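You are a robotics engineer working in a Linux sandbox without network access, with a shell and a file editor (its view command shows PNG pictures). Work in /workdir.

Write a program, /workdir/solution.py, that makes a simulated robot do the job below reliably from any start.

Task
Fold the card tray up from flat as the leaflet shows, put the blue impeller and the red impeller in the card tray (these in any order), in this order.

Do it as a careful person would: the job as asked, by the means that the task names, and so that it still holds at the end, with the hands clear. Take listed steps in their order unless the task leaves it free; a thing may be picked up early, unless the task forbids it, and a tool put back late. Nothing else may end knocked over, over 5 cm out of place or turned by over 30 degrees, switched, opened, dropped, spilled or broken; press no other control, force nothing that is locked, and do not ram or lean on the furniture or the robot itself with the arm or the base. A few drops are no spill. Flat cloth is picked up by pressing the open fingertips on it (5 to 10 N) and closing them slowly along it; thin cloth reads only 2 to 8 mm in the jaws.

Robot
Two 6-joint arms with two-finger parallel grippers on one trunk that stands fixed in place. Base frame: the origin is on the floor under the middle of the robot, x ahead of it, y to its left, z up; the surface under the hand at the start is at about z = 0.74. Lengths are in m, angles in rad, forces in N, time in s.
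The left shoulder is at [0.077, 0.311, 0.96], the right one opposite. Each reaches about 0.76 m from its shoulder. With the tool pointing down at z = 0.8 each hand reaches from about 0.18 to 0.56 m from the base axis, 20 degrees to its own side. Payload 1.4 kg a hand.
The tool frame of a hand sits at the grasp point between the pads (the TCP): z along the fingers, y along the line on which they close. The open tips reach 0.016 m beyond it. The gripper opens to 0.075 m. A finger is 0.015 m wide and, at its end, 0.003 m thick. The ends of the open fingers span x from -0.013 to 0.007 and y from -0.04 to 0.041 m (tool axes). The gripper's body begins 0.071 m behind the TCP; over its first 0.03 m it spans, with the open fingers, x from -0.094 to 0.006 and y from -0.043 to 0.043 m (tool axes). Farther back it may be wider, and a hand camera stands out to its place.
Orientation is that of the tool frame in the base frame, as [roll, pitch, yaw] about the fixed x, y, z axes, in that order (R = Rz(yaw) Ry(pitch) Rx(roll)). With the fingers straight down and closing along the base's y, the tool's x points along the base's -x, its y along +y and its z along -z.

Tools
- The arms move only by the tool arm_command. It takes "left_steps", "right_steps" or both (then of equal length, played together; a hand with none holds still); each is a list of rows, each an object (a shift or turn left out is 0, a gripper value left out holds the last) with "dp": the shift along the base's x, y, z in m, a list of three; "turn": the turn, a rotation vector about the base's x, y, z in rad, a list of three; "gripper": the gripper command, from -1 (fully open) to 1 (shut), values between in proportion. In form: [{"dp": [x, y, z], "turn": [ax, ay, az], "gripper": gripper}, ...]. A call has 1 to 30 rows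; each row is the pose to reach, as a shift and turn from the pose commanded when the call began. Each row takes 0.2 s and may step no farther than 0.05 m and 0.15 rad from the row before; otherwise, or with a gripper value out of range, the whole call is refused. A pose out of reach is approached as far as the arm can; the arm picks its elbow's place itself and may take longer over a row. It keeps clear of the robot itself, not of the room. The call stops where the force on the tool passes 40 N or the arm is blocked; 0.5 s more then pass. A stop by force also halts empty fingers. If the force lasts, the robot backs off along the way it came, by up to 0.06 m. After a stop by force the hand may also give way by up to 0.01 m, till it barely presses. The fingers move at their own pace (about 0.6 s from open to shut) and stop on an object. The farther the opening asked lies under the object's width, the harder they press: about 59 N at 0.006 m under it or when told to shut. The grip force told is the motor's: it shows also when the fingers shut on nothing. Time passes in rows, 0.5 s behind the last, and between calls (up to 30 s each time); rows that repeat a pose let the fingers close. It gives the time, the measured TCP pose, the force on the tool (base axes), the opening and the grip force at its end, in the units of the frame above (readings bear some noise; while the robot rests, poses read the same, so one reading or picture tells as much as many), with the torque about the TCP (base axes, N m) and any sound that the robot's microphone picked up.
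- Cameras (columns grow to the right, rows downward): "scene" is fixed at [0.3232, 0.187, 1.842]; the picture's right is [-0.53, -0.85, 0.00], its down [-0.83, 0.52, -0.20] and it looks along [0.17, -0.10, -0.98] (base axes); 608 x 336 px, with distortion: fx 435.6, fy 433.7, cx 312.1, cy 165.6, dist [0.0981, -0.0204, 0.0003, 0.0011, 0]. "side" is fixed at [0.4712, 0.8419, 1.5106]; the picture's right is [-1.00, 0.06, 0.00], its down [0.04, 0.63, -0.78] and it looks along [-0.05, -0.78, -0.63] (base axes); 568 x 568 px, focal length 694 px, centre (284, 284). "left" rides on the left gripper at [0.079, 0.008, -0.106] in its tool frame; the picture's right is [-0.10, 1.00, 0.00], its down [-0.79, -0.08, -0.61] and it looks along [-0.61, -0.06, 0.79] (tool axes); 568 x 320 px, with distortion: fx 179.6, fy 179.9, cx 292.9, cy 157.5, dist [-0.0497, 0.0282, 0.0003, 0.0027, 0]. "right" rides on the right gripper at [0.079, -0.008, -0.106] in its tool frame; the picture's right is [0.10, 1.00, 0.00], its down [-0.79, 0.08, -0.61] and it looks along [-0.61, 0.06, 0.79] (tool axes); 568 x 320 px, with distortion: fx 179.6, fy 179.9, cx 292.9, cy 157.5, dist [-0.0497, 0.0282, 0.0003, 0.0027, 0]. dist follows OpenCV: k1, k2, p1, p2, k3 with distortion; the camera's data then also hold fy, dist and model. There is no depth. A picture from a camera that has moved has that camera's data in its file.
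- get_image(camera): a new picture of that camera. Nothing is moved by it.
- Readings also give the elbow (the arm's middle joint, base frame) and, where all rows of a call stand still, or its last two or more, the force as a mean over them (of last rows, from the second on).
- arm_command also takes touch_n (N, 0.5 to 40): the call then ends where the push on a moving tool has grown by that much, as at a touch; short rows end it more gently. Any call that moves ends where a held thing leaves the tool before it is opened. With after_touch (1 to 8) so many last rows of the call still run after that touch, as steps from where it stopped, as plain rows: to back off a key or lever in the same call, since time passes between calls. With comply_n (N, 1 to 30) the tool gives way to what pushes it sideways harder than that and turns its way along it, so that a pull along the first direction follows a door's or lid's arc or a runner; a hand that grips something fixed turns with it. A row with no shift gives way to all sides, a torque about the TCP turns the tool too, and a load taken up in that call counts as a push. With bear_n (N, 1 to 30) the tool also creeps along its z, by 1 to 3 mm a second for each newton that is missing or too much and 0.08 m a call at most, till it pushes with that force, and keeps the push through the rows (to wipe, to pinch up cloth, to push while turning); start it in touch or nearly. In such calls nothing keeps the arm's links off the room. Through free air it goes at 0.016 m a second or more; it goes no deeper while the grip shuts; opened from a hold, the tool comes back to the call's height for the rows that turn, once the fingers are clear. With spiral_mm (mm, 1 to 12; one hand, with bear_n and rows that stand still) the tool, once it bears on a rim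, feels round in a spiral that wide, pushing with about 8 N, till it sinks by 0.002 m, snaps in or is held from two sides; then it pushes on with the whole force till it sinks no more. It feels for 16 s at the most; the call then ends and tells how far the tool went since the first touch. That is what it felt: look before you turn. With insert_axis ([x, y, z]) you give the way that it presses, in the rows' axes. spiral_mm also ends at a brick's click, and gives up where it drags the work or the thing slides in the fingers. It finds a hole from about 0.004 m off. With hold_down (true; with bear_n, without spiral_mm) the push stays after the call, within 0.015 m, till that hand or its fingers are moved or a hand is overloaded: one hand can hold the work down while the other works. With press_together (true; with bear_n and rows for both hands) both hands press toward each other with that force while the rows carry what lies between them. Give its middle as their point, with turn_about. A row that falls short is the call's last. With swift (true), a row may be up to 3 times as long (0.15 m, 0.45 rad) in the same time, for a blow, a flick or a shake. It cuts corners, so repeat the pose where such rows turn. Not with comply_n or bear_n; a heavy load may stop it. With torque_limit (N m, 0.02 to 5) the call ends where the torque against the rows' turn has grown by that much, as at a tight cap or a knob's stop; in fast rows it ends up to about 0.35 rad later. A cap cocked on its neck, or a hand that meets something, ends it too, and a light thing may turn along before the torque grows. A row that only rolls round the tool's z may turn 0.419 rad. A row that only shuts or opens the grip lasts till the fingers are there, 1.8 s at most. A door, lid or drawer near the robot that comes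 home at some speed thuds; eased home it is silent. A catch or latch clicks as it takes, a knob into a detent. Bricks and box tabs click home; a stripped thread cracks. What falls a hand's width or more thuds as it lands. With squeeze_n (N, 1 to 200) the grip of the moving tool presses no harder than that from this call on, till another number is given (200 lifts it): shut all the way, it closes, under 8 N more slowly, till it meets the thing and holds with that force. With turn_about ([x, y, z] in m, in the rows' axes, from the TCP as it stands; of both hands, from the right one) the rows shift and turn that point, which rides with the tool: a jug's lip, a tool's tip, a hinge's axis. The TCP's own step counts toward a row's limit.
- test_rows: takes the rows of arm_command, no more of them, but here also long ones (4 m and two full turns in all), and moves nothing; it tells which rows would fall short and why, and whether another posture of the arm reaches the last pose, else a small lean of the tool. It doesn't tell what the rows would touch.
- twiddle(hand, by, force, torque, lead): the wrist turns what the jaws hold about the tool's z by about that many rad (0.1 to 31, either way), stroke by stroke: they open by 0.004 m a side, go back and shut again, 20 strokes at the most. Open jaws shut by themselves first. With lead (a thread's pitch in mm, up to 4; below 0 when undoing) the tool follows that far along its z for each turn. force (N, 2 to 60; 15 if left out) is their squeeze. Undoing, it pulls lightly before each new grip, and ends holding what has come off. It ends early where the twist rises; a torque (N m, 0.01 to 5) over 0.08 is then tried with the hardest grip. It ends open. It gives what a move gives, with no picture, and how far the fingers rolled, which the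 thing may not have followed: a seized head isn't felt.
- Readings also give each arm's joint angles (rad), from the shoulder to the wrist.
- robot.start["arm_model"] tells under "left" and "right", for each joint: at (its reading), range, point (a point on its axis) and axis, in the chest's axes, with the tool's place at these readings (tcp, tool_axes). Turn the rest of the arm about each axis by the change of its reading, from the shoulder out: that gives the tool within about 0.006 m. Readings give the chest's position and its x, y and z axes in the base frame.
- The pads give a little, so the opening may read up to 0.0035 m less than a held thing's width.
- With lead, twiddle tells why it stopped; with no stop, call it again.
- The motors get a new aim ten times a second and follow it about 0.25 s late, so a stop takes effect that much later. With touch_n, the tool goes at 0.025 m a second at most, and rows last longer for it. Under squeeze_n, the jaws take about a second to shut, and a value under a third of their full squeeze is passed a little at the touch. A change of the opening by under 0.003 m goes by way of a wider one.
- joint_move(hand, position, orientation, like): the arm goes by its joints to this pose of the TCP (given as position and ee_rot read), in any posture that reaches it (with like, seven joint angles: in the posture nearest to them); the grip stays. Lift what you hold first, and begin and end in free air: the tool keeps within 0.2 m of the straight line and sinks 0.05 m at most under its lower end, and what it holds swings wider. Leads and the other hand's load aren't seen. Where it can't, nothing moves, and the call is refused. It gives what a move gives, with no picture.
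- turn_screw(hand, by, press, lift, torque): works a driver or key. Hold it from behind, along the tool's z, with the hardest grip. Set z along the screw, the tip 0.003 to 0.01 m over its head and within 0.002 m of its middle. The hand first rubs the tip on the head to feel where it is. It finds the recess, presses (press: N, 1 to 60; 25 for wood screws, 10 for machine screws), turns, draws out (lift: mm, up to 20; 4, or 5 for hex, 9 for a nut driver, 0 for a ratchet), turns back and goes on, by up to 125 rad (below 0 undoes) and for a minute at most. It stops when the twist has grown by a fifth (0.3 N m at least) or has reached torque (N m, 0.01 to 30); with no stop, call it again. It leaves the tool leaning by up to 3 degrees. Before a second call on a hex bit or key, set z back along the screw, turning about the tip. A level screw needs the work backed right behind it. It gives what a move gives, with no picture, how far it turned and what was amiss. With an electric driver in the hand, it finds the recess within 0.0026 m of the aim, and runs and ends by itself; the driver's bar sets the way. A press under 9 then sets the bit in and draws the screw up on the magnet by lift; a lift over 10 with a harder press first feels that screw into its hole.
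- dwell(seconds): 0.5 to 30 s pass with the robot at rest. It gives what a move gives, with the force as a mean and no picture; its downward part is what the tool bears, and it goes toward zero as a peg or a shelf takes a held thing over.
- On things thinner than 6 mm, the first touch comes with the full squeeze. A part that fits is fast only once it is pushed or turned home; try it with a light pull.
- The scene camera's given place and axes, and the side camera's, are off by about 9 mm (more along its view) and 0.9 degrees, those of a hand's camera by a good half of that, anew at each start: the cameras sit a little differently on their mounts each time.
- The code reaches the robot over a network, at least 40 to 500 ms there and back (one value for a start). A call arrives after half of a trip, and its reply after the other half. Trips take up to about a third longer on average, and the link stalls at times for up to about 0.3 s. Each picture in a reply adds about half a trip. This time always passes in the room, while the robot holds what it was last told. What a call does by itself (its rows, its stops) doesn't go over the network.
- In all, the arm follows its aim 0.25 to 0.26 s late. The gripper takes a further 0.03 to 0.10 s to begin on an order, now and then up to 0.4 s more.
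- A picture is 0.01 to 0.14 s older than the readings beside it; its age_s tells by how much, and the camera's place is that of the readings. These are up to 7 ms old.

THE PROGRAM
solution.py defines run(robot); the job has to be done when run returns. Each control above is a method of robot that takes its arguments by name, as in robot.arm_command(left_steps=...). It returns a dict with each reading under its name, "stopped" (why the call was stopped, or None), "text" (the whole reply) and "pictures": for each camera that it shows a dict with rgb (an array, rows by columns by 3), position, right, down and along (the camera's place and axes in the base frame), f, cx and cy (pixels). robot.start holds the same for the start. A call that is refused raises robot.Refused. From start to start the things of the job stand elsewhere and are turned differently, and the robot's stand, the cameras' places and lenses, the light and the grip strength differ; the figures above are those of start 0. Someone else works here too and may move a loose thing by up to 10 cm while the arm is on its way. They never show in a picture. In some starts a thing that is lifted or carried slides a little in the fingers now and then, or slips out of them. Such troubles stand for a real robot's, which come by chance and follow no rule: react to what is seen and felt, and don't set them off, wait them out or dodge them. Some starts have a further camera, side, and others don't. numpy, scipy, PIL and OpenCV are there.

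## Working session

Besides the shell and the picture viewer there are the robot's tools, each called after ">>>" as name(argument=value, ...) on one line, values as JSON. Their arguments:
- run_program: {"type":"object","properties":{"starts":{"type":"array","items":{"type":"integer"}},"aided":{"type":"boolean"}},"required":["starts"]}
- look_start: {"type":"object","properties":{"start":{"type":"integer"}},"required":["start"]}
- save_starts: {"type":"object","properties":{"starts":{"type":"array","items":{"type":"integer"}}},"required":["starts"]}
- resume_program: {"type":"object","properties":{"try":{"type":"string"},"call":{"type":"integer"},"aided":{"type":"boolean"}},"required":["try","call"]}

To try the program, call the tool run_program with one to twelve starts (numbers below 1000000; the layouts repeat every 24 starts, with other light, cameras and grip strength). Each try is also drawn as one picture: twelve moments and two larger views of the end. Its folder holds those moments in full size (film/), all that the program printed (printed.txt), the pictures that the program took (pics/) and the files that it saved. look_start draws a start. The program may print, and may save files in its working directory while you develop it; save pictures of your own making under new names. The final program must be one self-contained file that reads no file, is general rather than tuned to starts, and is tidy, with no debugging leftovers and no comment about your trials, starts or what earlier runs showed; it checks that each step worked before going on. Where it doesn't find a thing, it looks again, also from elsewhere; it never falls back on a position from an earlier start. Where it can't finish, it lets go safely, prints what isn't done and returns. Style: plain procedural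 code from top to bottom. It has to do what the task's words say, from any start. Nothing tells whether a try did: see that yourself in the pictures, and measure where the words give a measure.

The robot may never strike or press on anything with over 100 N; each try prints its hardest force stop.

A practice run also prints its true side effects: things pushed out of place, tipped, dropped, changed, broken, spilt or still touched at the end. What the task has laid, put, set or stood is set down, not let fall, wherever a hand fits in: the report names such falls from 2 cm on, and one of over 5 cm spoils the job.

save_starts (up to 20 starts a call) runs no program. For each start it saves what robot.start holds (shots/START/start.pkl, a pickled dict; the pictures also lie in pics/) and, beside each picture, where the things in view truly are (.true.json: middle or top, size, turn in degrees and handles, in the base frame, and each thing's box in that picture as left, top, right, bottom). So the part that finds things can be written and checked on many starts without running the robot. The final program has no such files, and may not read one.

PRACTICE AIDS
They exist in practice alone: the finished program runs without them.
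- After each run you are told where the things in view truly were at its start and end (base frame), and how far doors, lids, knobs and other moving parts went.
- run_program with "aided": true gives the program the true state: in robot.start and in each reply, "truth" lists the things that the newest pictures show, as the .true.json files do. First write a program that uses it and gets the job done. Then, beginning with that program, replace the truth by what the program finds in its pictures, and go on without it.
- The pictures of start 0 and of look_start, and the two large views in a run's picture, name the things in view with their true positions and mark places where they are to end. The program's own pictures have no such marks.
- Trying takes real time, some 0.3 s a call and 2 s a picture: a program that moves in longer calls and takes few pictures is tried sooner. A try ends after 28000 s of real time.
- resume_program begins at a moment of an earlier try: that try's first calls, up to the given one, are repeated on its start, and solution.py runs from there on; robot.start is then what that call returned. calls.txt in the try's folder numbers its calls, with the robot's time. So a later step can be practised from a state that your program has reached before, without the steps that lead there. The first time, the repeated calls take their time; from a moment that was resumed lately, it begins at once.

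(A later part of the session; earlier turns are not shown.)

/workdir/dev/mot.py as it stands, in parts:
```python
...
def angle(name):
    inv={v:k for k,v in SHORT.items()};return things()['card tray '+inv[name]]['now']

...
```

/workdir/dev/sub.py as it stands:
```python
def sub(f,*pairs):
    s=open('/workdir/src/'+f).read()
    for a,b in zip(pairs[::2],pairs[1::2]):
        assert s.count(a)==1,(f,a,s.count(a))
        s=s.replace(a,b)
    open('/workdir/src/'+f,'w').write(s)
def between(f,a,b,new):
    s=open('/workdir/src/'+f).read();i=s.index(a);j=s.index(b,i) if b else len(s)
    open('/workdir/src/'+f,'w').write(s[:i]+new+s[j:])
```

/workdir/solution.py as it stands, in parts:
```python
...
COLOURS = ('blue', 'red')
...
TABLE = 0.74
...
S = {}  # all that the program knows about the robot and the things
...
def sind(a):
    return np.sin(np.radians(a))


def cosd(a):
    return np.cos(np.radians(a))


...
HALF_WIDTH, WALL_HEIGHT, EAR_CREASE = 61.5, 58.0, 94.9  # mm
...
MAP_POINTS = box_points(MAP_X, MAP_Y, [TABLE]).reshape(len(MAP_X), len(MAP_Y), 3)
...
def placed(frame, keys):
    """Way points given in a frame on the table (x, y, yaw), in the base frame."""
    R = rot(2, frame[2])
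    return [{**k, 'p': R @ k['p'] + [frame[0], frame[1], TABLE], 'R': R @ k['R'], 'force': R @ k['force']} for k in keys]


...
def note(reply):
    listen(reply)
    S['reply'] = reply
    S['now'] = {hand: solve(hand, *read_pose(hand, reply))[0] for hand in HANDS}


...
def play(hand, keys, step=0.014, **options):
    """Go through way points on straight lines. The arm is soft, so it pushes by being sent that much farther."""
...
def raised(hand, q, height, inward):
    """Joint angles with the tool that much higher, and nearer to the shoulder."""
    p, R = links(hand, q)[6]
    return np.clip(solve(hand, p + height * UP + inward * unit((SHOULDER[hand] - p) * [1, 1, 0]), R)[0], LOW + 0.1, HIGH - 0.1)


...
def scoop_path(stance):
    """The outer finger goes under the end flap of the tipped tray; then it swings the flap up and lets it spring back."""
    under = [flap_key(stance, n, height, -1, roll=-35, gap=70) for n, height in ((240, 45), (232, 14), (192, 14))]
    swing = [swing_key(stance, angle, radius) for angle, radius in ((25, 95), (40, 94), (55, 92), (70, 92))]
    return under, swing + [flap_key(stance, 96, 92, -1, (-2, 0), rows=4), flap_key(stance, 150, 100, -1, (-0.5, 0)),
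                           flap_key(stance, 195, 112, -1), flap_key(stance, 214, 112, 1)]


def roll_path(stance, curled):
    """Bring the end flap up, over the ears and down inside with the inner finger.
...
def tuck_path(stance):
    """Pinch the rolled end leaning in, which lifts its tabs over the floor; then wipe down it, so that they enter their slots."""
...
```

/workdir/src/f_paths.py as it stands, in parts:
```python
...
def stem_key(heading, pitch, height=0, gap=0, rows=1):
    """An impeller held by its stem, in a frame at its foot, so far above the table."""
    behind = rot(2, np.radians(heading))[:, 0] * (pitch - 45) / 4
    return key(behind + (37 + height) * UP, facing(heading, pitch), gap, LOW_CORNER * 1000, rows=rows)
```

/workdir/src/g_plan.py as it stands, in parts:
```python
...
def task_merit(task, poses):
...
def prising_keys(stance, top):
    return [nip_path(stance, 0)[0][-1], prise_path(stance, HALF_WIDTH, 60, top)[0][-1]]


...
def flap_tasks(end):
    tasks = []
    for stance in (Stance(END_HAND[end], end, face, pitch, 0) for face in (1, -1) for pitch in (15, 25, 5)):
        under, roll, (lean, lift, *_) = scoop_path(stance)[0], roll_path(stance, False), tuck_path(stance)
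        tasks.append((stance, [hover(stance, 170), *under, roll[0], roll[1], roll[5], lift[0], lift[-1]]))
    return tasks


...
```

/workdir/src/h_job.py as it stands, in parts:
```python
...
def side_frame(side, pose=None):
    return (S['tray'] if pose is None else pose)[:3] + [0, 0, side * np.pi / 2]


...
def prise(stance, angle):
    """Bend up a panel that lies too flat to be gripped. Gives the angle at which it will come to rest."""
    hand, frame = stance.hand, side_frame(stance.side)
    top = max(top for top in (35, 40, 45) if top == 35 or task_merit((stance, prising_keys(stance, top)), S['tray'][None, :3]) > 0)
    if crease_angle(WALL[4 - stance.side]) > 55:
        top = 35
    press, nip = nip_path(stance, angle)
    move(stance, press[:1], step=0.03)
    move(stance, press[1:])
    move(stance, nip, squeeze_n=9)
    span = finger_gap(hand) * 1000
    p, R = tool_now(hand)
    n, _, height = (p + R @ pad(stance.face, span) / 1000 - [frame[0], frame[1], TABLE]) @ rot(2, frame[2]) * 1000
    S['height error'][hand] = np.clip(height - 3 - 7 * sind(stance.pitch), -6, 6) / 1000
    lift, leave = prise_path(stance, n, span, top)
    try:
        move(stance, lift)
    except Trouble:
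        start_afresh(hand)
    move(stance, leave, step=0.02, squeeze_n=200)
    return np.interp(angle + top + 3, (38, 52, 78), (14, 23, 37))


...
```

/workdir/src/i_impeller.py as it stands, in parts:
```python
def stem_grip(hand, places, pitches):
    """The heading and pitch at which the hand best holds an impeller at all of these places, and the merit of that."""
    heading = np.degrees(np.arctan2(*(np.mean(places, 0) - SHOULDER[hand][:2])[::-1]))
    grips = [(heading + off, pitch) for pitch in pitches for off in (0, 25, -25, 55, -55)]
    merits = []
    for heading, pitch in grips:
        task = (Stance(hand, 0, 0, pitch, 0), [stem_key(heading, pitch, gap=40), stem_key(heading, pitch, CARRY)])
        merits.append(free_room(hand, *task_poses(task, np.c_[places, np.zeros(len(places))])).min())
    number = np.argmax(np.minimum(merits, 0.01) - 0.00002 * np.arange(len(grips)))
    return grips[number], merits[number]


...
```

View /workdir/runs/066_start115/film.png

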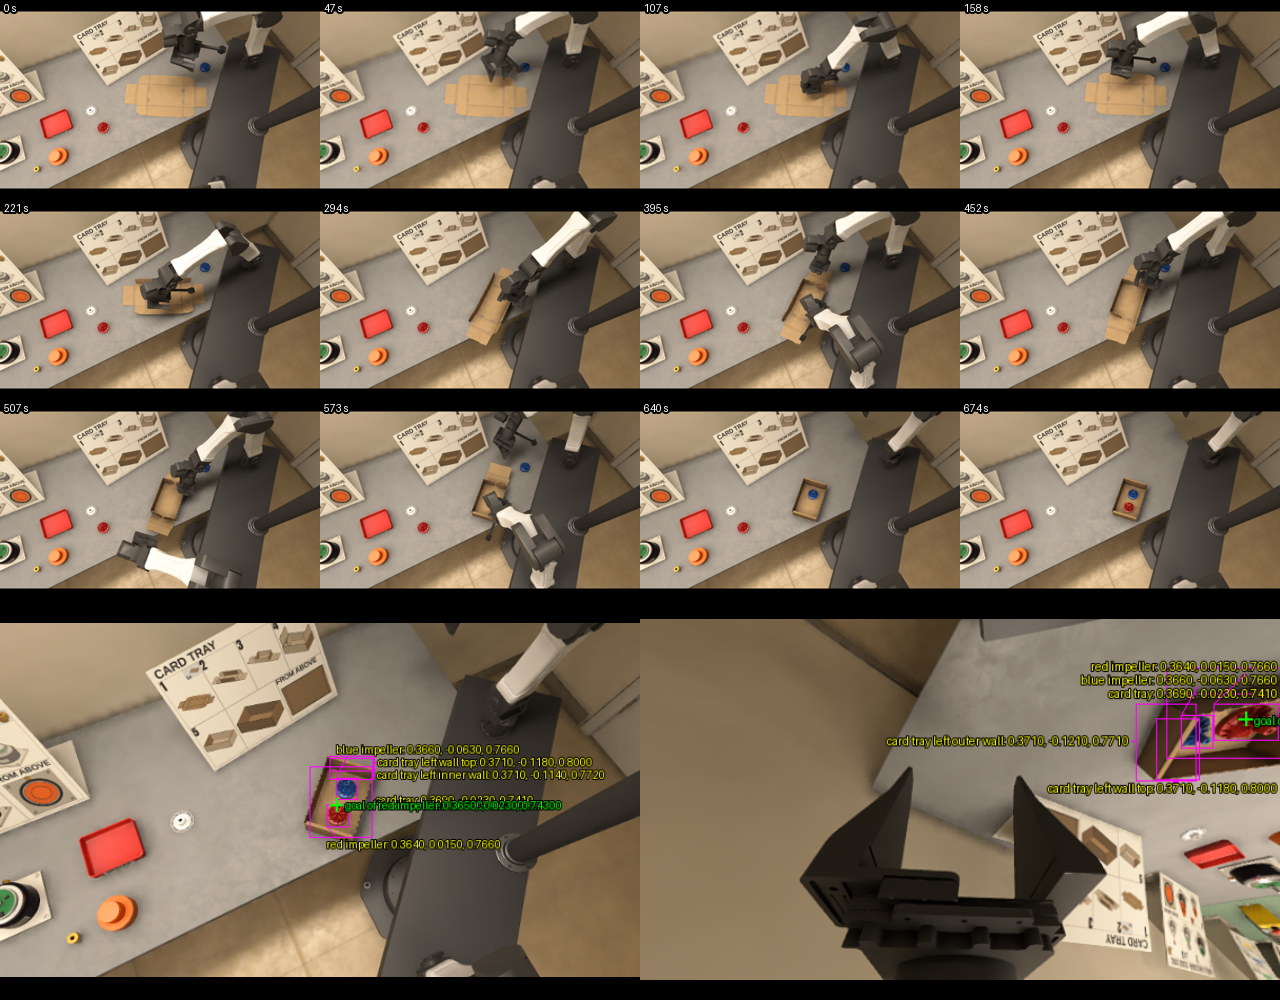

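```bash
cd /workdir; cat src/[a-y]_*.py > /tmp/clean.py; python3 - <<'EOF'
import ast,collections,re
src=open('/tmp/clean.py').read()
t=ast.parse(src)
loads=collections.Counter(n.id for n in ast.walk(t) if isinstance(n,ast.Name) and isinstance(n.ctx,ast.Load))
top=[]
for n in t.body:
    if isinstance(n,(ast.FunctionDef,ast.ClassDef)): top.append(n.name)
    elif isinstance(n,ast.Assign):
        top+= [m.id for x in n.targets for m in ast.walk(x) if isinstance(m,ast.Name)]
    elif isinstance(n,(ast.Import,ast.ImportFrom)): top+=[a.asname or a.name for a in n.names]
print('unused top',[x for x in top if not loads[x]])
print('dups',[x for x,c in collections.Counter(top).items() if c>1])
import builtins
for f in ast.walk(t):
    if isinstance(f,ast.FunctionDef):
        st={n.id for n in ast.walk(f) if isinstance(n,ast.Name) and isinstance(n.ctx,ast.Store)}|{a.arg for a in f.args.args}
        ld={n.id for n in ast.walk(f) if isinstance(n,ast.Name) and isinstance(n.ctx,ast.Load)}
        u=st-ld-{'_'}
        if u: print(f.name,'unused',u)
for f in t.body:
    if isinstance(f,ast.FunctionDef):
        st={n.id for n in ast.walk(f) if isinstance(n,ast.Name) and isinstance(n.ctx,ast.Store)}|{n.arg for n in ast.walk(f) if isinstance(n,ast.arg)}|{n.name for n in ast.walk(f) if isinstance(n,(ast.FunctionDef,ast.ExceptHandler))}
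        ld={n.id for n in ast.walk(f) if isinstance(n,ast.Name) and isinstance(n.ctx,ast.Load)}
        u=ld-st-set(top)-set(dir(builtins))
        if u: print(f.name,'UNDEFINED',u)
print(collections.Counter(re.findall(r"S\['([a-z ]+)'\]",src)))
print(len(src.split('\n')),max(len(l) for l in src.split('\n')),sum(len(l)>130 for l in src.split('\n')))
EOF
sed -n 40,300p src/b_card.py
```

```text
unused top ['run']
dups []
flap_tasks unused {'lean'}
Counter({'tray': 41, 'impeller': 19, 'now': 18, 'error': 9, 'sent': 9, 'done': 9, 'holder': 9, 'rest': 8, 'aim': 7, 'robot': 7, 'tried': 7, 'load': 7, 'clicks': 6, 'reply': 6, 'adrift': 6, 'doubt': 6, 'upright': 6, 'mount': 5, 'inside': 5, 'lead': 5, 'force': 5, 'fixed': 5, 'leaflet': 4, 'clutter': 4, 'strain': 4, 'gap': 4, 'height error': 4, 'stood': 3, 'give': 2})
1996 142 6
    return panels


def card_rim():
    """Points along the panels' edges: panel, flat place, outward normal, and whether it is a cut edge."""
    rim = []
    for index, (_, _, _, corners) in PANELS.items():
        for edge, (a, b) in enumerate(zip(corners, np.roll(corners, -1, 0))):
            count = int(np.linalg.norm(b - a) / 0.006)
            for point in np.linspace(a, b, count + 2)[1:-1]:
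                tab = abs(point[0]) > 0.218 and 0.017 < abs(point[1]) < 0.047
                cut = index != 2 and edge < len(corners) - 1 and not (index in WALL.values() and edge != 1)
                if not tab:
                    rim.append((index, point, unit(np.cross(b - a, UP)), cut))
    return [np.array(column) for column in zip(*rim)]


PANELS = card_panels()
RIM_PANEL, RIM_POINT, RIM_NORMAL, RIM_CUT = card_rim()


def panel_frames(tray):
    R, p = np.zeros((15, 3, 3)), np.zeros((15, 3))
    for index, (parent, point, axis, _) in PANELS.items():
        if parent is None:
            R[index], p[index] = rot(2, tray[2]), (tray[0], tray[1], TABLE + 0.0015)
        else:
            R[index] = R[parent] @ rot(int(abs(axis[1]) > 0.5), axis.sum() * tray[index])
            p[index] = p[parent] + (R[parent] - R[index]) @ point
    return R, p


def rim_points(tray, flat=RIM_POINT, panel=RIM_PANEL):
    R, p = panel_frames(tray)
    return apply(R[panel], flat) + p[panel]


def first_hit(tray, eye, points):
    """Where the rays from the eye first meet the card, as a share of the way to the points."""
    R, p = panel_frames(tray)
    first = np.full(len(points), np.inf)
    for index, (_, _, _, corners) in PANELS.items():
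        start, way = (eye - p[index]) @ R[index], (points - eye) @ R[index]
        share = -start[2] / np.where(abs(way[:, 2]) < 1e-9, 1e-9, way[:, 2])
        normals = unit(np.cross(np.roll(corners, -1, 0) - corners, UP))
        inside = ((start + way * share[:, None]) @ normals.T < (corners * normals).sum(1) + 0.0012).all(1)
        first = np.where(inside & (share > 0), np.minimum(first, share), first)
    return first


def project(view, points):
    local = (points - view['p']) @ view['R']
    depth = np.maximum(local[..., 2], 1e-3)
    x, y = local[..., 0] / depth, local[..., 1] / depth
    k1, k2, p1, p2, k3 = view['dist']
    r2 = np.minimum(x * x + y * y, 4)
    gain = 1 + r2 * (k1 + r2 * (k2 + r2 * k3))
    return np.stack([x * gain + 2 * p1 * x * y + p2 * (r2 + 2 * x * x),
                     y * gain + p1 * (r2 + 2 * y * y) + 2 * p2 * x * y], -1) * view['f'] + view['c']


def sample(image, pixels, outside=0.0):
    return map_coordinates(image, [pixels[..., 1], pixels[..., 0]], order=1, cval=outside)


def shifted(view, change):
    return {**view, 'p': view['p'] + change[:3], 'R': turn(change[3:6]) @ view['R']}


def camera_pose(hand, q, error):
    p, R = true_pose(hand, q, error)
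    place, axes = S['mount'][hand]
    return p + R @ (place + error[9:12]), R @ turn(error[12:15]) @ axes


def picture_pose(picture):
    axes = np.array([picture['right'], picture['down'], picture['along']]).T
    return np.array(picture['position'], float), Rotation.from_matrix(axes).as_matrix()


def paint_hull(mask, view, points, value=0):
    points = points[(points - view['p']) @ view['R'][:, 2] > 0.01]
    if len(points) > 2:
        cv2.fillConvexPoly(mask, cv2.convexHull(np.clip(project(view, points), -5000, 5000).astype(np.int32)), value)


def box_points(xs, ys, zs):
    return np.array(list(itertools.product(xs, ys, zs)), float)


def unhidden(view, camera):
    """Mask of the pixels that the robot does not cover."""
    mask = np.ones(view['rgb'].shape[:2], np.uint8)
    for hand in HANDS:
        p, R = true_pose(hand, S['now'][hand])
        y = finger_gap(hand) * 500
        for sign in (1, -1):
            finger = np.r_[box_points((-9, 8), (y - 2, y + 5), [18]), box_points((-60, 9), (y - 2, y + 25), [-55])]
            paint_hull(mask, view, p + finger * [1, sign, 1] @ R.T / 1000)
        paint_hull(mask, view, p + box_points((-97, 9), (-52, 52), (-55, -135)) @ R.T / 1000)
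        if hand != camera:
            middles, radii = arm_balls(hand, S['now'][hand], 0)
            for middle, radius in zip(middles[8:], radii[8:]):
                paint_hull(mask, view, middle + 1.25 * radius * unit(box_points(*[(-1, 0, 1)] * 3)))
    if camera not in HANDS:
        paint_hull(mask, view, box_points((-0.16, 0.16), (-0.41, 0.41), (0.76, 0.83)))
    return cv2.erode(mask, np.ones((7, 7), np.uint8), borderValue=0).astype(np.float32)


def make_view(camera, picture):
    """A picture with the camera's corrected pose and the colour planes used below."""
    p, R = picture_pose(picture)
    view = {'p': p, 'R': R, 'rgb': np.asarray(picture['rgb']), 'c': np.array([picture['cx'], picture['cy']]),
            'f': np.array([picture['f'], picture.get('fy', picture['f'])]), 'dist': picture.get('dist', [0] * 5)}
    if camera in HANDS:
        place, axes = S['mount'][camera]
        view['q'] = solve(camera, p - R @ axes.T @ place, R @ axes.T)[0]
        view['p'], view['R'] = camera_pose(camera, view['q'], S['error'][camera])
    else:
        view = shifted(view, S['error'][camera])
    view['log'] = np.log(cv2.GaussianBlur(view['rgb'].astype(np.float32), (0, 0), 0.6) + 6)
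    view['tan'] = view['log'][..., 0] - view['log'][..., 2]
    view['free'] = unhidden(view, camera)
    return view


def contour(view, tray):
    """The card's visible edges: rim index, flat place, way outward, and whether the table lies behind."""
    R, p = panel_frames(tray)
    R, p = R[RIM_PANEL], p[RIM_PANEL]
    normal, face = apply(R, RIM_NORMAL), R[:, :, 2]
    ray = apply(R, RIM_POINT) + p - view['p']
    out = unit(np.cross(np.cross(normal, face), ray))
    out *= np.sign((out * normal).sum(1))[:, None]
    flat = RIM_POINT + 0.0015 * np.sign((out * face).sum(1))[:, None] * UP
    points = apply(R, flat) + p
    far = np.linalg.norm(ray, axis=1)
    reach = np.maximum(0.005, 2.5 * far / view['f'][0])[:, None]
    behind = first_hit(tray, view['p'], points + out * reach)
    seen = (np.minimum(behind, first_hit(tray, view['p'], points + out * 0.002)) > 1 - 0.004 / far)
    seen &= ray @ view['R'][:, 2] > 0.03
    return np.flatnonzero(seen), flat[seen], out[seen], np.isinf(behind[seen])


def profiles(view, plane, points, out, offsets):
    """Values across the edges at these pixel offsets, with the edges' pixels and normals."""
    pixels = project(view, points)
    along = unit(project(view, points + 0.001 * unit(np.cross(out, points - view['p']))) - pixels)
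    normal = along[:, ::-1] * [1, -1]
    normal *= np.sign(((project(view, points + 0.001 * out) - pixels) * normal).sum(1))[:, None]
    spots = pixels[:, None] + normal[:, None] * offsets[:, None]
    values = sum(sample(plane, spots + step * along[:, None]) for step in (-1, 0, 1)) / 3
    return values, sample(view['free'], spots) > 0.99, pixels, normal


def search_tray(view, tray, xs, ys, yaws):
    """The pose on this grid at which the card's outline has most tan inside and least outside."""
    index, flat, out, bare = contour(view, tray)
    points = rim_points(tray, flat, RIM_PANEL[index])[bare][::3] - [tray[0], tray[1], 0]
    out = out[bare][::3] * 0.013
    tan = cv2.GaussianBlur(view['tan'], (0, 0), 0.004 * view['f'][0] / (view['p'][2] - TABLE))
    places = box_points(xs, ys, [0])
    best = (-np.inf, tray[:3])
    for yaw in yaws:
        spin = rot(2, yaw - tray[2]).T
        inner, outer = (project(view, places[:, None] + (points + sign * out) @ spin) for sign in (-1, 1))
        weight = sample(view['free'], inner) * sample(view['free'], outer)
        score = (np.clip(sample(tan, inner) - sample(tan, outer), -0.25, 0.25) * weight).mean(1)
        if score.max() > best[0]:
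            best = (score.max(), np.r_[places[score.argmax(), :2], yaw])
    return np.r_[best[1], tray[3:]]


def match_edges(view, tray, width):
    """Look for the card's outline within so many pixels of where it is expected.

    Gives the rim's flat places and panels, the pixels found and the edges' normals, and how many were expected."""
    index, flat, out, bare = contour(view, tray)
    flat, panel, out = flat[bare], RIM_PANEL[index][bare], out[bare]
    offsets = np.arange(-width - 2, width + 2.1, 0.5)
    tan, clear, pixels, normal = profiles(view, view['tan'], rim_points(tray, flat, panel), out, offsets)
    expected = clear[:, abs(offsets) <= 3].all(1)
    drop = (tan[:, :-4] - tan[:, 4:]) * (clear[:, :-4] & clear[:, 4:])
    offsets, rows = offsets[2:-2], np.arange(len(drop))
    peak = np.clip(np.argmax(drop * np.exp(-0.5 * (offsets / width)**2), 1), 1, len(offsets) - 2)
    a, b, c = drop[rows, peak - 1], drop[rows, peak], drop[rows, peak + 1]
    found = offsets[peak] + 0.25 * np.clip((a - c) / np.minimum(a - 2 * b + c, -1e-6), -2, 2)
    good = expected & (b > 0.07)
    return flat[good], panel[good], (pixels + normal * found[:, None])[good], normal[good], expected.sum()


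def fit_outline(views, tray, spread, widths=(14, 10, 7, 5, 3, 3)):
    """Fit the tray's state and the cameras' pose, each within its spread, to the card's outline.

    Gives the state, the cameras' change, the information on that change, and
    the share of the expected outline that was found."""
    def misfit(x):
        R, p = panel_frames(x[:15])
        return np.concatenate([((project(shifted(view, x[15:]), apply(R[panel], flat) + p[panel]) - target) * normal).sum(1)
                               for view, (flat, panel, target, normal, _) in zip(views, edges)])

    free = np.flatnonzero(spread > 0)
    start = np.r_[tray, np.zeros(6)]
    x = start.copy()
    for width in widths:
        edges = [match_edges(shifted(view, x[15:]), x[:15], width) for view in views]
        miss = misfit(x)
        if len(miss) < 20:
            return tray, np.zeros(6), np.zeros((6, 6)), 0.0
        J = np.stack([(misfit(x + 1e-5 * np.eye(21)[j]) - miss) / 1e-5 for j in free], 1)
        for _ in range(3):
            weight = 1 / (1 + (miss / max(0.6, width / 5))**2)
            information = J.T @ (J * weight[:, None])
            x[free] -= np.linalg.solve(information + np.diag(spread[free]**-2.0),
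                                       J.T @ (weight * miss) + (x - start)[free] / spread[free]**2)
            miss = misfit(x)
    return x[:15], x[15:], information[-6:, -6:], (abs(miss) < 1.3).sum() / max(sum(edge[4] for edge in edges), 60)


def beyond(crease):
    """The panels that turn with a crease."""
    return [crease] + [other for child, panel in PANELS.items() if panel[0] == crease for other in beyond(child)]


def edge_evidence(view, tray, panels):
    """How plainly the cut edges of these panels show in the picture: summed evidence, and the number of points."""
    rim, flat, out, bare = contour(view, tray)
    own = np.isin(RIM_PANEL[rim], panels) & (RIM_CUT[rim] | bare)
    points, offsets = rim_points(tray, flat[own], RIM_PANEL[rim][own]), np.arange(-2.0, 2.1)
    tan, clear, _, _ = profiles(view, view['tan'], points, out[own], offsets)
    light = profiles(view, view['log'][..., 1], points, out[own], offsets)[0]
    edge = np.where(bare[own], (tan[:, :3] - tan[:, 2:]).max(1), abs(light[:, :3] - light[:, 2:]).max(1))
    clear = clear.all(1)
    return (np.clip(edge, 0, 0.2) - 0.06)[clear].sum(), clear.sum()


def scan_creases(views, trays, creases, choices):
    """Of these choices (degrees), the angles of the creases that suit the pictures best; each has its own state of the tray."""
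    scores = []
    for angles in choices:
        evidence = np.zeros(2)
        for view, tray in zip(views, trays):
            trial = tray.copy()
            trial[creases] = np.radians(angles)
            evidence += edge_evidence(view, trial, beyond(np.min(creases)))
        scores.append(evidence[0] / (evidence[1] + 15) - 0.015 * np.mean(abs(trial - trays[0])[creases]))
    return np.radians(choices[int(np.argmax(scores))])
```

```bash
cd /workdir; sed -n 1,128p src/f_paths.py
```

```text
# ---------------------------------------------------------------- hand paths
# Way points in the frame of one side of the tray: (n, t, height) in mm, angles in degrees.
# A stance tells which hand works on which side, heading along t (face 1), against it (-1) or
# toward the tray's middle (0), with its fingertips pitched so far ahead, and where along the side.

Stance = collections.namedtuple('Stance', 'hand side face pitch t')
GRIP_DEPTH, GRIP_ANGLE = 26, 28  # how deep a wall is gripped, and from what slope on
EAR_ANGLE, END_ANGLE = 83, 88  # how upright a wall is held while its ear, or an end, is folded
HOME = (90, 80, 99)  # the three creases of an end flap that is rolled in
FLAP_SHAPES = [HOME] + [(outer, *curl) for outer in range(3, 62, 7)
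                        for curl in ((0, 0), (30, 0), (55, 0), (55, 40), (55, 62), (25, 70))]
CARRY, BODY_GRIP = 84, 26  # how high an impeller is carried, and how far below the stem's grip one on its side is held


def along(stance, roll=0):
    """The hand rolled toward the tray's middle. The finger numbered like the face is the inner one."""
    return rot(1, -np.radians(roll)) @ facing(90 * stance.face, stance.pitch)


def inward(pitch, lean=0):
    return rot(0, -np.radians(lean)) @ facing(180, pitch)


def hover(stance, n, gap=OPEN, height=110):
    return key((n, stance.t if stance.face else 0, height), along(stance) if stance.face else inward(stance.pitch), gap)


def nip_path(stance, angle):
    """Press both open fingers down, the outer one just beyond a panel's edge, and close them to nip the panel."""
    n, R = HALF_WIDTH + WALL_HEIGHT * cosd(angle) + 1.5 * sind(angle) + min(5 + angle / 4, 9), along(stance, -3)

    def at(height, apart, gap, press=0, share=1, rows=1):
        point = [n, stance.t, height] + R[:, 1] * stance.face * apart * (1 - share)
        return key(point, R, gap, pad(stance.face, apart * (1 - 2 * share)), (0, 0, -press), rows)

    press = [at(16 + angle, OPEN, OPEN), at(14, OPEN, OPEN), at(0, OPEN, OPEN, rows=3), at(0, OPEN, OPEN, 16, 0.4, 3)]
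    return press, [at(0, 70, 55, 16, 0.4, 3)]


def prise_path(stance, n, span, top):
    """Roll the hand about its inner finger, which pins the card at n, so that the outer one lifts the panel."""
    def at(height, roll, gap, force=(0, 0, 0), rows=1):
        return key((n, stance.t, height), along(stance, roll), gap, pad(stance.face, span), force, rows)

    lift = [at(3, roll, span - 12, (-3, 0, -16)) for roll in [1, *np.arange(5, top, 5), top, top]]
    return lift, [at(5, top * 2 / 3, OPEN, rows=2), at(40, 0, OPEN)]


def pinch_path(stance, angle):
    """Straddle a sloping wall and close on it. Gives those two paths and the depth of the grip."""
    face, lean = stance.face, np.interp(angle, (33, 46, 63, 90), (25, 12, 12, -15))
    R = along(stance, -lean)
    up, out = np.array([sind(lean), 0, cosd(lean)]), np.array([cosd(lean), 0, -sind(lean)])
    depth = min(GRIP_DEPTH, (WALL_HEIGHT * sind(angle) - 6 - 7 * sind(stance.pitch)) / cosd(lean))

    def needed(a):
        return (depth * max(sind(90 - lean - a), 0) + 3) / cosd(90 - lean - a)

    def outer(a, apart, gap, away=0, above=0, force=(0, 0, 0), rows=1):
        edge = np.array([HALF_WIDTH + WALL_HEIGHT * cosd(a) + 1.5 * sind(a), stance.t, 1.5 + WALL_HEIGHT * sind(a) - 1.5 * cosd(a)])
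        return key(edge + away * out + above * up, R, gap, pad(-face, apart) + depth * up @ R, force, rows)

    wide = min(72, needed(angle) + 26)
    straddle = [outer(angle, wide, wide, 9, depth + 15), outer(angle, wide, wide, 9, 10), outer(angle, wide, wide, 9, rows=3),
                outer(angle, wide, wide, -2, rows=2)]
    close = [outer(angle, needed(angle) + 4, needed(angle) + 4, -2, rows=2)]
    close += [outer(a, needed(a), needed(a) - 3, force=(0, 0, -5)) for a in np.linspace(angle, 90 - lean, 7)[1:]]
    return straddle, close + [outer(90 - lean, 3, 0, force=(0, 0, -5), rows=4)], depth


def wall_key(stance, angle, depth=GRIP_DEPTH, gap=0, press=0, above=0, rows=1):
    """A wall held between the fingers at this angle; the tip is on its crease."""
    tip = pad() - (WALL_HEIGHT - depth) * along(stance)[2]
    return key((HALF_WIDTH, stance.t, 1.5 + above), along(stance, angle - 90), gap, tip, (0, 0, -press), rows)


def clamp_key(stance, angle=END_ANGLE, gap=0, press=0, above=0, rows=1):
    """A side wall held from the end of the tray; the stance's t tells which wall."""
    sign, up = np.sign(stance.t), WALL_HEIGHT - GRIP_DEPTH + above
    point = (55, sign * (HALF_WIDTH + up * cosd(angle)), 1.5 + up * sind(angle))
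    return key(point, inward(stance.pitch, sign * (90 - angle)), gap, force=(0, 0, -press), rows=rows)


def ear_path(stance, wall, ear):
    """The inner finger swings an ear in while the fingers open round its wall; they then squeeze it toward that wall.

    Places are those of the inner finger: along the wall from the ear's crease, and inward from the wall."""
    sign = np.sign(stance.t)
    axes = np.array([[1, 0, 0], [0, -sign * sind(wall), cosd(wall)], [0, sign * cosd(wall), sind(wall)]]).T

    def at(x, y, gap, force=(0, 0), rows=1, height=22):
        return key([EAR_CREASE, sign * HALF_WIDTH, 1.5] + axes @ [x, y, height], inward(stance.pitch, sign * (90 - wall)),
                   gap, pad(sign, gap), axes[:, :2] @ force, rows)

    behind = -25 + 58 * sind(min(ear, 0))
    push = [at(37, behind, 0, height=80), at(37, behind, 0), at(37, -20, 0)]
    for x, y in ((37, -12), (37, -4), (36, 4), (35, 11), (33, 18), (30, 24), (25, 30), (18, 35), (9, 38), (0, 39)):
        push.append(at(x, y, y + 24, 0.9 * unit(np.array([-y - 8, x - 8]))))
    squeeze = [at(-9, 40, 63, (-0.8, -0.3)), at(-18, 38, 50, (-0.8, -0.5), 2), at(-32, 30, 31.5, (-0.6, 0), 3),
               at(-44, 22.5, 24, (-0.5, 0), 2), at(-44, 22.5, 24, (-0.5, 0), 7)]
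    leave = [at(-30, 38, 39.5, rows=2), at(-15, 47, 47, (0, 0.5), 2), at(-8, 54, 53, (0, 1), 2),
             at(-8, 68, 67, (0, 1), 2), at(-8, 66, OPEN, rows=2), at(-8, 66, OPEN, height=80)]
    return push, squeeze, leave


def flap_key(stance, n, height, finger, force=(0, 0), roll=-25, gap=50, rows=1):
    return key((n, stance.t, height), along(stance, roll), gap, pad(finger * stance.face, gap), (force[0], 0, force[1]), rows)


def tipped(k, pivot, lift):
    """A way point of the holding hand with the tray tipped about its edge at n = pivot, the far flap's edge so high."""
    R, edge = rot(1, lift / (pivot + FLAP_END)), np.array([pivot / 1000, 0, 0])
    return {**k, 'p': edge + R @ (k['p'] - edge), 'R': R @ k['R']}


def swing_key(stance, angle, radius, roll=-25, gap=50):
    """The outer finger bears on the end flap from below, so far from the flap's crease."""
    return flap_key(stance, OUTER_CREASE + radius * cosd(angle), 1.5 + radius * sind(angle), -1,
                    (-1.2 * sind(angle) - 0.3, 1.2 * cosd(angle)), roll, gap)


def scoop_path(stance):
    """The outer finger goes under the end flap of the tipped tray; then it swings the flap up and lets it spring back."""
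    under = [flap_key(stance, n, height, -1, roll=-35, gap=70) for n, height in ((240, 45), (232, 14), (192, 14))]
    swing = [swing_key(stance, angle, radius) for angle, radius in ((25, 95), (40, 94), (55, 92), (70, 92))]
    return under, swing + [flap_key(stance, 96, 92, -1, (-2, 0), rows=4), flap_key(stance, 150, 100, -1, (-0.5, 0)),
                           flap_key(stance, 195, 112, -1), flap_key(stance, 214, 112, 1)]
```

```bash
cd /workdir/dev; python3 - <<'EOF'
from sub import *
sub('g_plan.py', "under, roll, (lean, lift, *_) = scoop_path(stance)[0], roll_path(stance, False), tuck_path(stance)", "under, roll, lift = scoop_path(stance)[0], roll_path(stance, False), tuck_path(stance)[1]")
EOF
cd ..; cp -r src bak/src_067; cat src/[a-y]_*.py > solution.py; python3 -c "import solution"; tail -100 solution.py; awk 'length>130{print FILENAME": "FNR": "$0}' src/[a-y]_*.py; grep -n "^# ---" solution.py; md5sum solution.py
```

```text
        locate(hand)
        set_down(tray_spot(along), 3)
        S['stood'].add(colour)
    return False


def begin(robot):
    S.clear()
    S.update(robot=robot, sent={}, aim={}, lead={}, strain={}, force={}, gap={}, mount={}, impeller={}, clicks=0,
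             holder=None, load=None, stood=set(), done=set(), doubt=[], tried=collections.Counter(),
             fixed=[camera for camera in ('scene', 'side') if camera in robot.start['pictures']],
             error={'left': np.zeros(16), 'right': np.zeros(16), 'scene': np.zeros(6), 'side': np.zeros(6)},
             tray=np.zeros(15), give=np.full(15, 0.04), leaflet=np.array([2.0, 0, np.pi]), clutter=np.ones(MAP_POINTS.shape[:2]))
    S['height error'] = {'left': 0.0, 'right': 0.0}
    note(robot.start)
    S['sent'], S['adrift'] = dict(S['now']), set(HANDS)
    for hand in HANDS:
        start_afresh(hand)
        (p, R), (place, axes) = read_pose(hand, robot.start), picture_pose(robot.start['pictures'][hand])
        S['mount'][hand], S['gap'][hand] = ((place - p) @ R, R.T @ axes), OPEN / 1000


def attempt(step, *details, **options):
    """Take a step and say so if it goes wrong; True if it does not."""
    try:
        step(*details, **options)
    except (Trouble, S['robot'].Refused) as trouble:
        print(f'{step.__name__}: {trouble}')
        return False
    return True


def let_go():
    """Put back what is carried, open both hands where they are and lift them clear."""
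    for hand in HANDS:
        start_afresh(hand)
    if S['load']:
        attempt(put_back)
    S['holder'] = S['load'] = None
    for hand in HANDS:
        start_afresh(hand)
        p, _ = true_pose(hand, S['now'][hand])
        if p[2] < TABLE + 0.13:
            gap = min(finger_gap(hand) + 0.025, OPEN / 1000)
            rows = [S['now'][hand]] * 3 + [raised(hand, S['now'][hand], height, 0) for height in np.arange(0.015, TABLE + 0.15 - p[2], 0.015)]
            attempt(send, hand, with_lead(hand, rows), [gap] * len(rows), squeeze_n=200)


def recover():
    """Get both hands out of the way and see how things stand."""
    let_go()
    for hand in HANDS:
        park(hand)
    if 'calibrated' in S['done']:
        locate()


def persist(name, step, *details):
    """Repeat a step till it reports success."""
    troubles, upset = 0, False
    while name not in S['done']:
        S['tried'][name] += 1
        if S['tried'][name] > 24 or troubles > 5:
            raise Trouble(f'{step.__name__} did not work')
        try:
            if upset:
                recover()
                upset = False
            if step(*details):
                S['done'].add(name)
        except (Trouble, S['robot'].Refused) as trouble:
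            print(f'{step.__name__}: {trouble}')
            troubles, upset = troubles + 1, True


def work():
    persist('calibrated', calibrate)
    persist(('wall', FAR_WALL), fold_wall, FAR_WALL, 150, 80, wall_needs(NEAR_WALL))
    persist(('wall', NEAR_WALL), fold_wall, NEAR_WALL, 130, 62, [[clamping_task(0, FAR_WALL)]] + held_needs(2, FAR_WALL))
    for end in (2, 0):
        for wall in (FAR_WALL, NEAR_WALL):
            persist(('ear', end, wall), fold_ear, end, wall)
    for end in (0, 2):
        persist(('end', end), roll_end, end)
    for colour in (*COLOURS, COLOURS[0]):
        S['done'].discard(colour)
        persist(colour, put_in, colour)


def run(robot):
    begin(robot)
    if not attempt(work):
        let_go()
    for hand in HANDS:
        attempt(park, hand)
    if not {('end', 0), ('end', 2)} <= S['done']:
        print('Not done: the tray is not folded up.')
    for colour in COLOURS:
        if colour not in S['done']:
            print(f'Not done: the {colour} impeller is not in the tray.')
src/f_paths.py: 60:         edge = np.array([HALF_WIDTH + WALL_HEIGHT * cosd(a) + 1.5 * sind(a), stance.t, 1.5 + WALL_HEIGHT * sind(a) - 1.5 * cosd(a)])
src/g_plan.py: 155:         scores.append(min(merit, 0.012) - 0.002 * min(travel, 1) - 0.00003 * (abs(task[0].t) + abs(task[0].pitch - pitch)) - 1e-5 * number)
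src/h_job.py: 60:     top = max(top for top in (35, 40, 45) if top == 35 or task_merit((stance, prising_keys(stance, top)), S['tray'][None, :3]) > 0)
src/h_job.py: 168:     """Take a side wall a step on, till it rests at the least angle. Where it is out of reach, the card is slid by the other one."""
src/i_impeller.py: 48:         play(hand, placed(np.r_[place[:2], 0], [stem_key(heading, pitch, rise + height, *rest) for height, *rest in steps]), **options)
src/y_run.py: 39:             rows = [S['now'][hand]] * 3 + [raised(hand, S['now'][hand], height, 0) for height in np.arange(0.015, TABLE + 0.15 - p[2], 0.015)]
29:# ---------------------------------------------------------------- the arms
167:# ---------------------------------------------------------------- the card and the cameras
454:# ---------------------------------------------------------------- the table and what stands on it
595:# ---------------------------------------------------------------- moving
808:# ---------------------------------------------------------------- looking
1042:# ---------------------------------------------------------------- hand paths
1209:# ---------------------------------------------------------------- choosing where and how to work
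1367:# ---------------------------------------------------------------- the steps
007459eb108ebf0a55e3cae16514fe81  solution.py
```

```bash
cd /workdir/dev; python3 - <<'EOF'
from sub import *
sub('f_paths.py', """        edge = np.array([HALF_WIDTH + WALL_HEIGHT * cosd(a) + 1.5 * sind(a), stance.t, 1.5 + WALL_HEIGHT * sind(a) - 1.5 * cosd(a)])
""", """        edge = np.array([HALF_WIDTH + WALL_HEIGHT * cosd(a) + 1.5 * sind(a), stance.t,
                         1.5 + WALL_HEIGHT * sind(a) - 1.5 * cosd(a)])
""")
sub('g_plan.py', """        scores.append(min(merit, 0.012) - 0.002 * min(travel, 1) - 0.00003 * (abs(task[0].t) + abs(task[0].pitch - pitch)) - 1e-5 * number)
""", """        unusual = abs(task[0].t) + abs(task[0].pitch - pitch)
        scores.append(min(merit, 0.012) - 0.002 * min(travel, 1) - 0.00003 * unusual - 1e-5 * number)
""")
sub('h_job.py', """    hand, frame = stance.hand, side_frame(stance.side)
    top = max(top for top in (35, 40, 45) if top == 35 or task_merit((stance, prising_keys(stance, top)), S['tray'][None, :3]) > 0)
""", """    hand, frame, pose = stance.hand, side_frame(stance.side), S['tray'][None, :3]
    top = max([35] + [top for top in (40, 45) if task_merit((stance, prising_keys(stance, top)), pose) > 0])
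""", '''    """Take a side wall a step on, till it rests at the least angle. Where it is out of reach, the card is slid by the other one."""
''', '''    """Take a side wall a step on; True once it rests at the least angle.

    Where the wall is out of reach, the card is slid by the other one."""
''', "- the steps\n", "- folding\n")
sub('i_impeller.py', """        play(hand, placed(np.r_[place[:2], 0], [stem_key(heading, pitch, rise + height, *rest) for height, *rest in steps]), **options)
""", """        keys = [stem_key(heading, pitch, rise + height, *rest) for height, *rest in steps]
        play(hand, placed(np.r_[place[:2], 0], keys), **options)
""", "def stem_grip(", "# ---------------------------------------------------------------- the impellers\n\ndef stem_grip(")
between('y_run.py', 'def begin(robot):', "    note(robot.start)", '''# ---------------------------------------------------------------- the job

def begin(robot):
    S.clear()
    S.update({
        'robot': robot,
        'fixed': [camera for camera in ('scene', 'side') if camera in robot.start['pictures']],
        'error': {'left': np.zeros(16), 'right': np.zeros(16), 'scene': np.zeros(6), 'side': np.zeros(6)},
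        'height error': {'left': 0.0, 'right': 0.0},  # as last felt on the card
        'mount': {},  # each hand camera's place and axes in its tool frame
        'aim': {}, 'lead': {}, 'strain': {},  # joint angles wanted, and what is added for friction and for pushing
        'force': {}, 'gap': {},  # each hand's push, and the opening last asked
        'tray': np.zeros(15), 'give': np.full(15, 0.04),  # the tray's state, and how far a look may change its creases
        'doubt': [],  # creases whose angles the next look has to settle
        'clicks': 0,  # of the tabs at the end being rolled
        'holder': None,  # the stance of the hand that holds the tray down
        'impeller': {},  # where each was last seen
        'load': None,  # the impeller in the hand, its grip and where it came from
        'stood': set(),  # impellers that have been set down in the tray
        'leaflet': np.array([2.0, 0, np.pi]), 'clutter': np.ones(MAP_POINTS.shape[:2]),  # out of the way till they are seen
        'done': set(), 'tried': collections.Counter()})
''')
sub('y_run.py', """            rows = [S['now'][hand]] * 3 + [raised(hand, S['now'][hand], height, 0) for height in np.arange(0.015, TABLE + 0.15 - p[2], 0.015)]
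""", """            heights = np.arange(0.015, TABLE + 0.15 - p[2], 0.015)
            rows = [S['now'][hand]] * 3 + [raised(hand, S['now'][hand], height, 0) for height in heights]
""", """    for colour in (*COLOURS, COLOURS[0]):
""", """    for colour in (*COLOURS, COLOURS[0]):  # the first one is checked again at the end
""")
EOF
cd ..; rm -rf bak/src_067; cp -r src bak/src_067; cat src/[a-y]_*.py > solution.py; python3 -c "import solution"; awk 'length>130' solution.py | wc -l; grep -n -i "truth\|debug\|start [0-9]\|trial\|pickle\|open(" solution.py; md5sum solution.py
```

```text
0
448:            trial = tray.copy()
449:            trial[creases] = np.radians(angles)
450:            evidence += edge_evidence(view, trial, beyond(np.min(creases)))
451:        scores.append(evidence[0] / (evidence[1] + 15) - 0.015 * np.mean(abs(trial - trays[0])[creases]))
495453461621950c1ecb83c0b8ec77d4  solution.py
```

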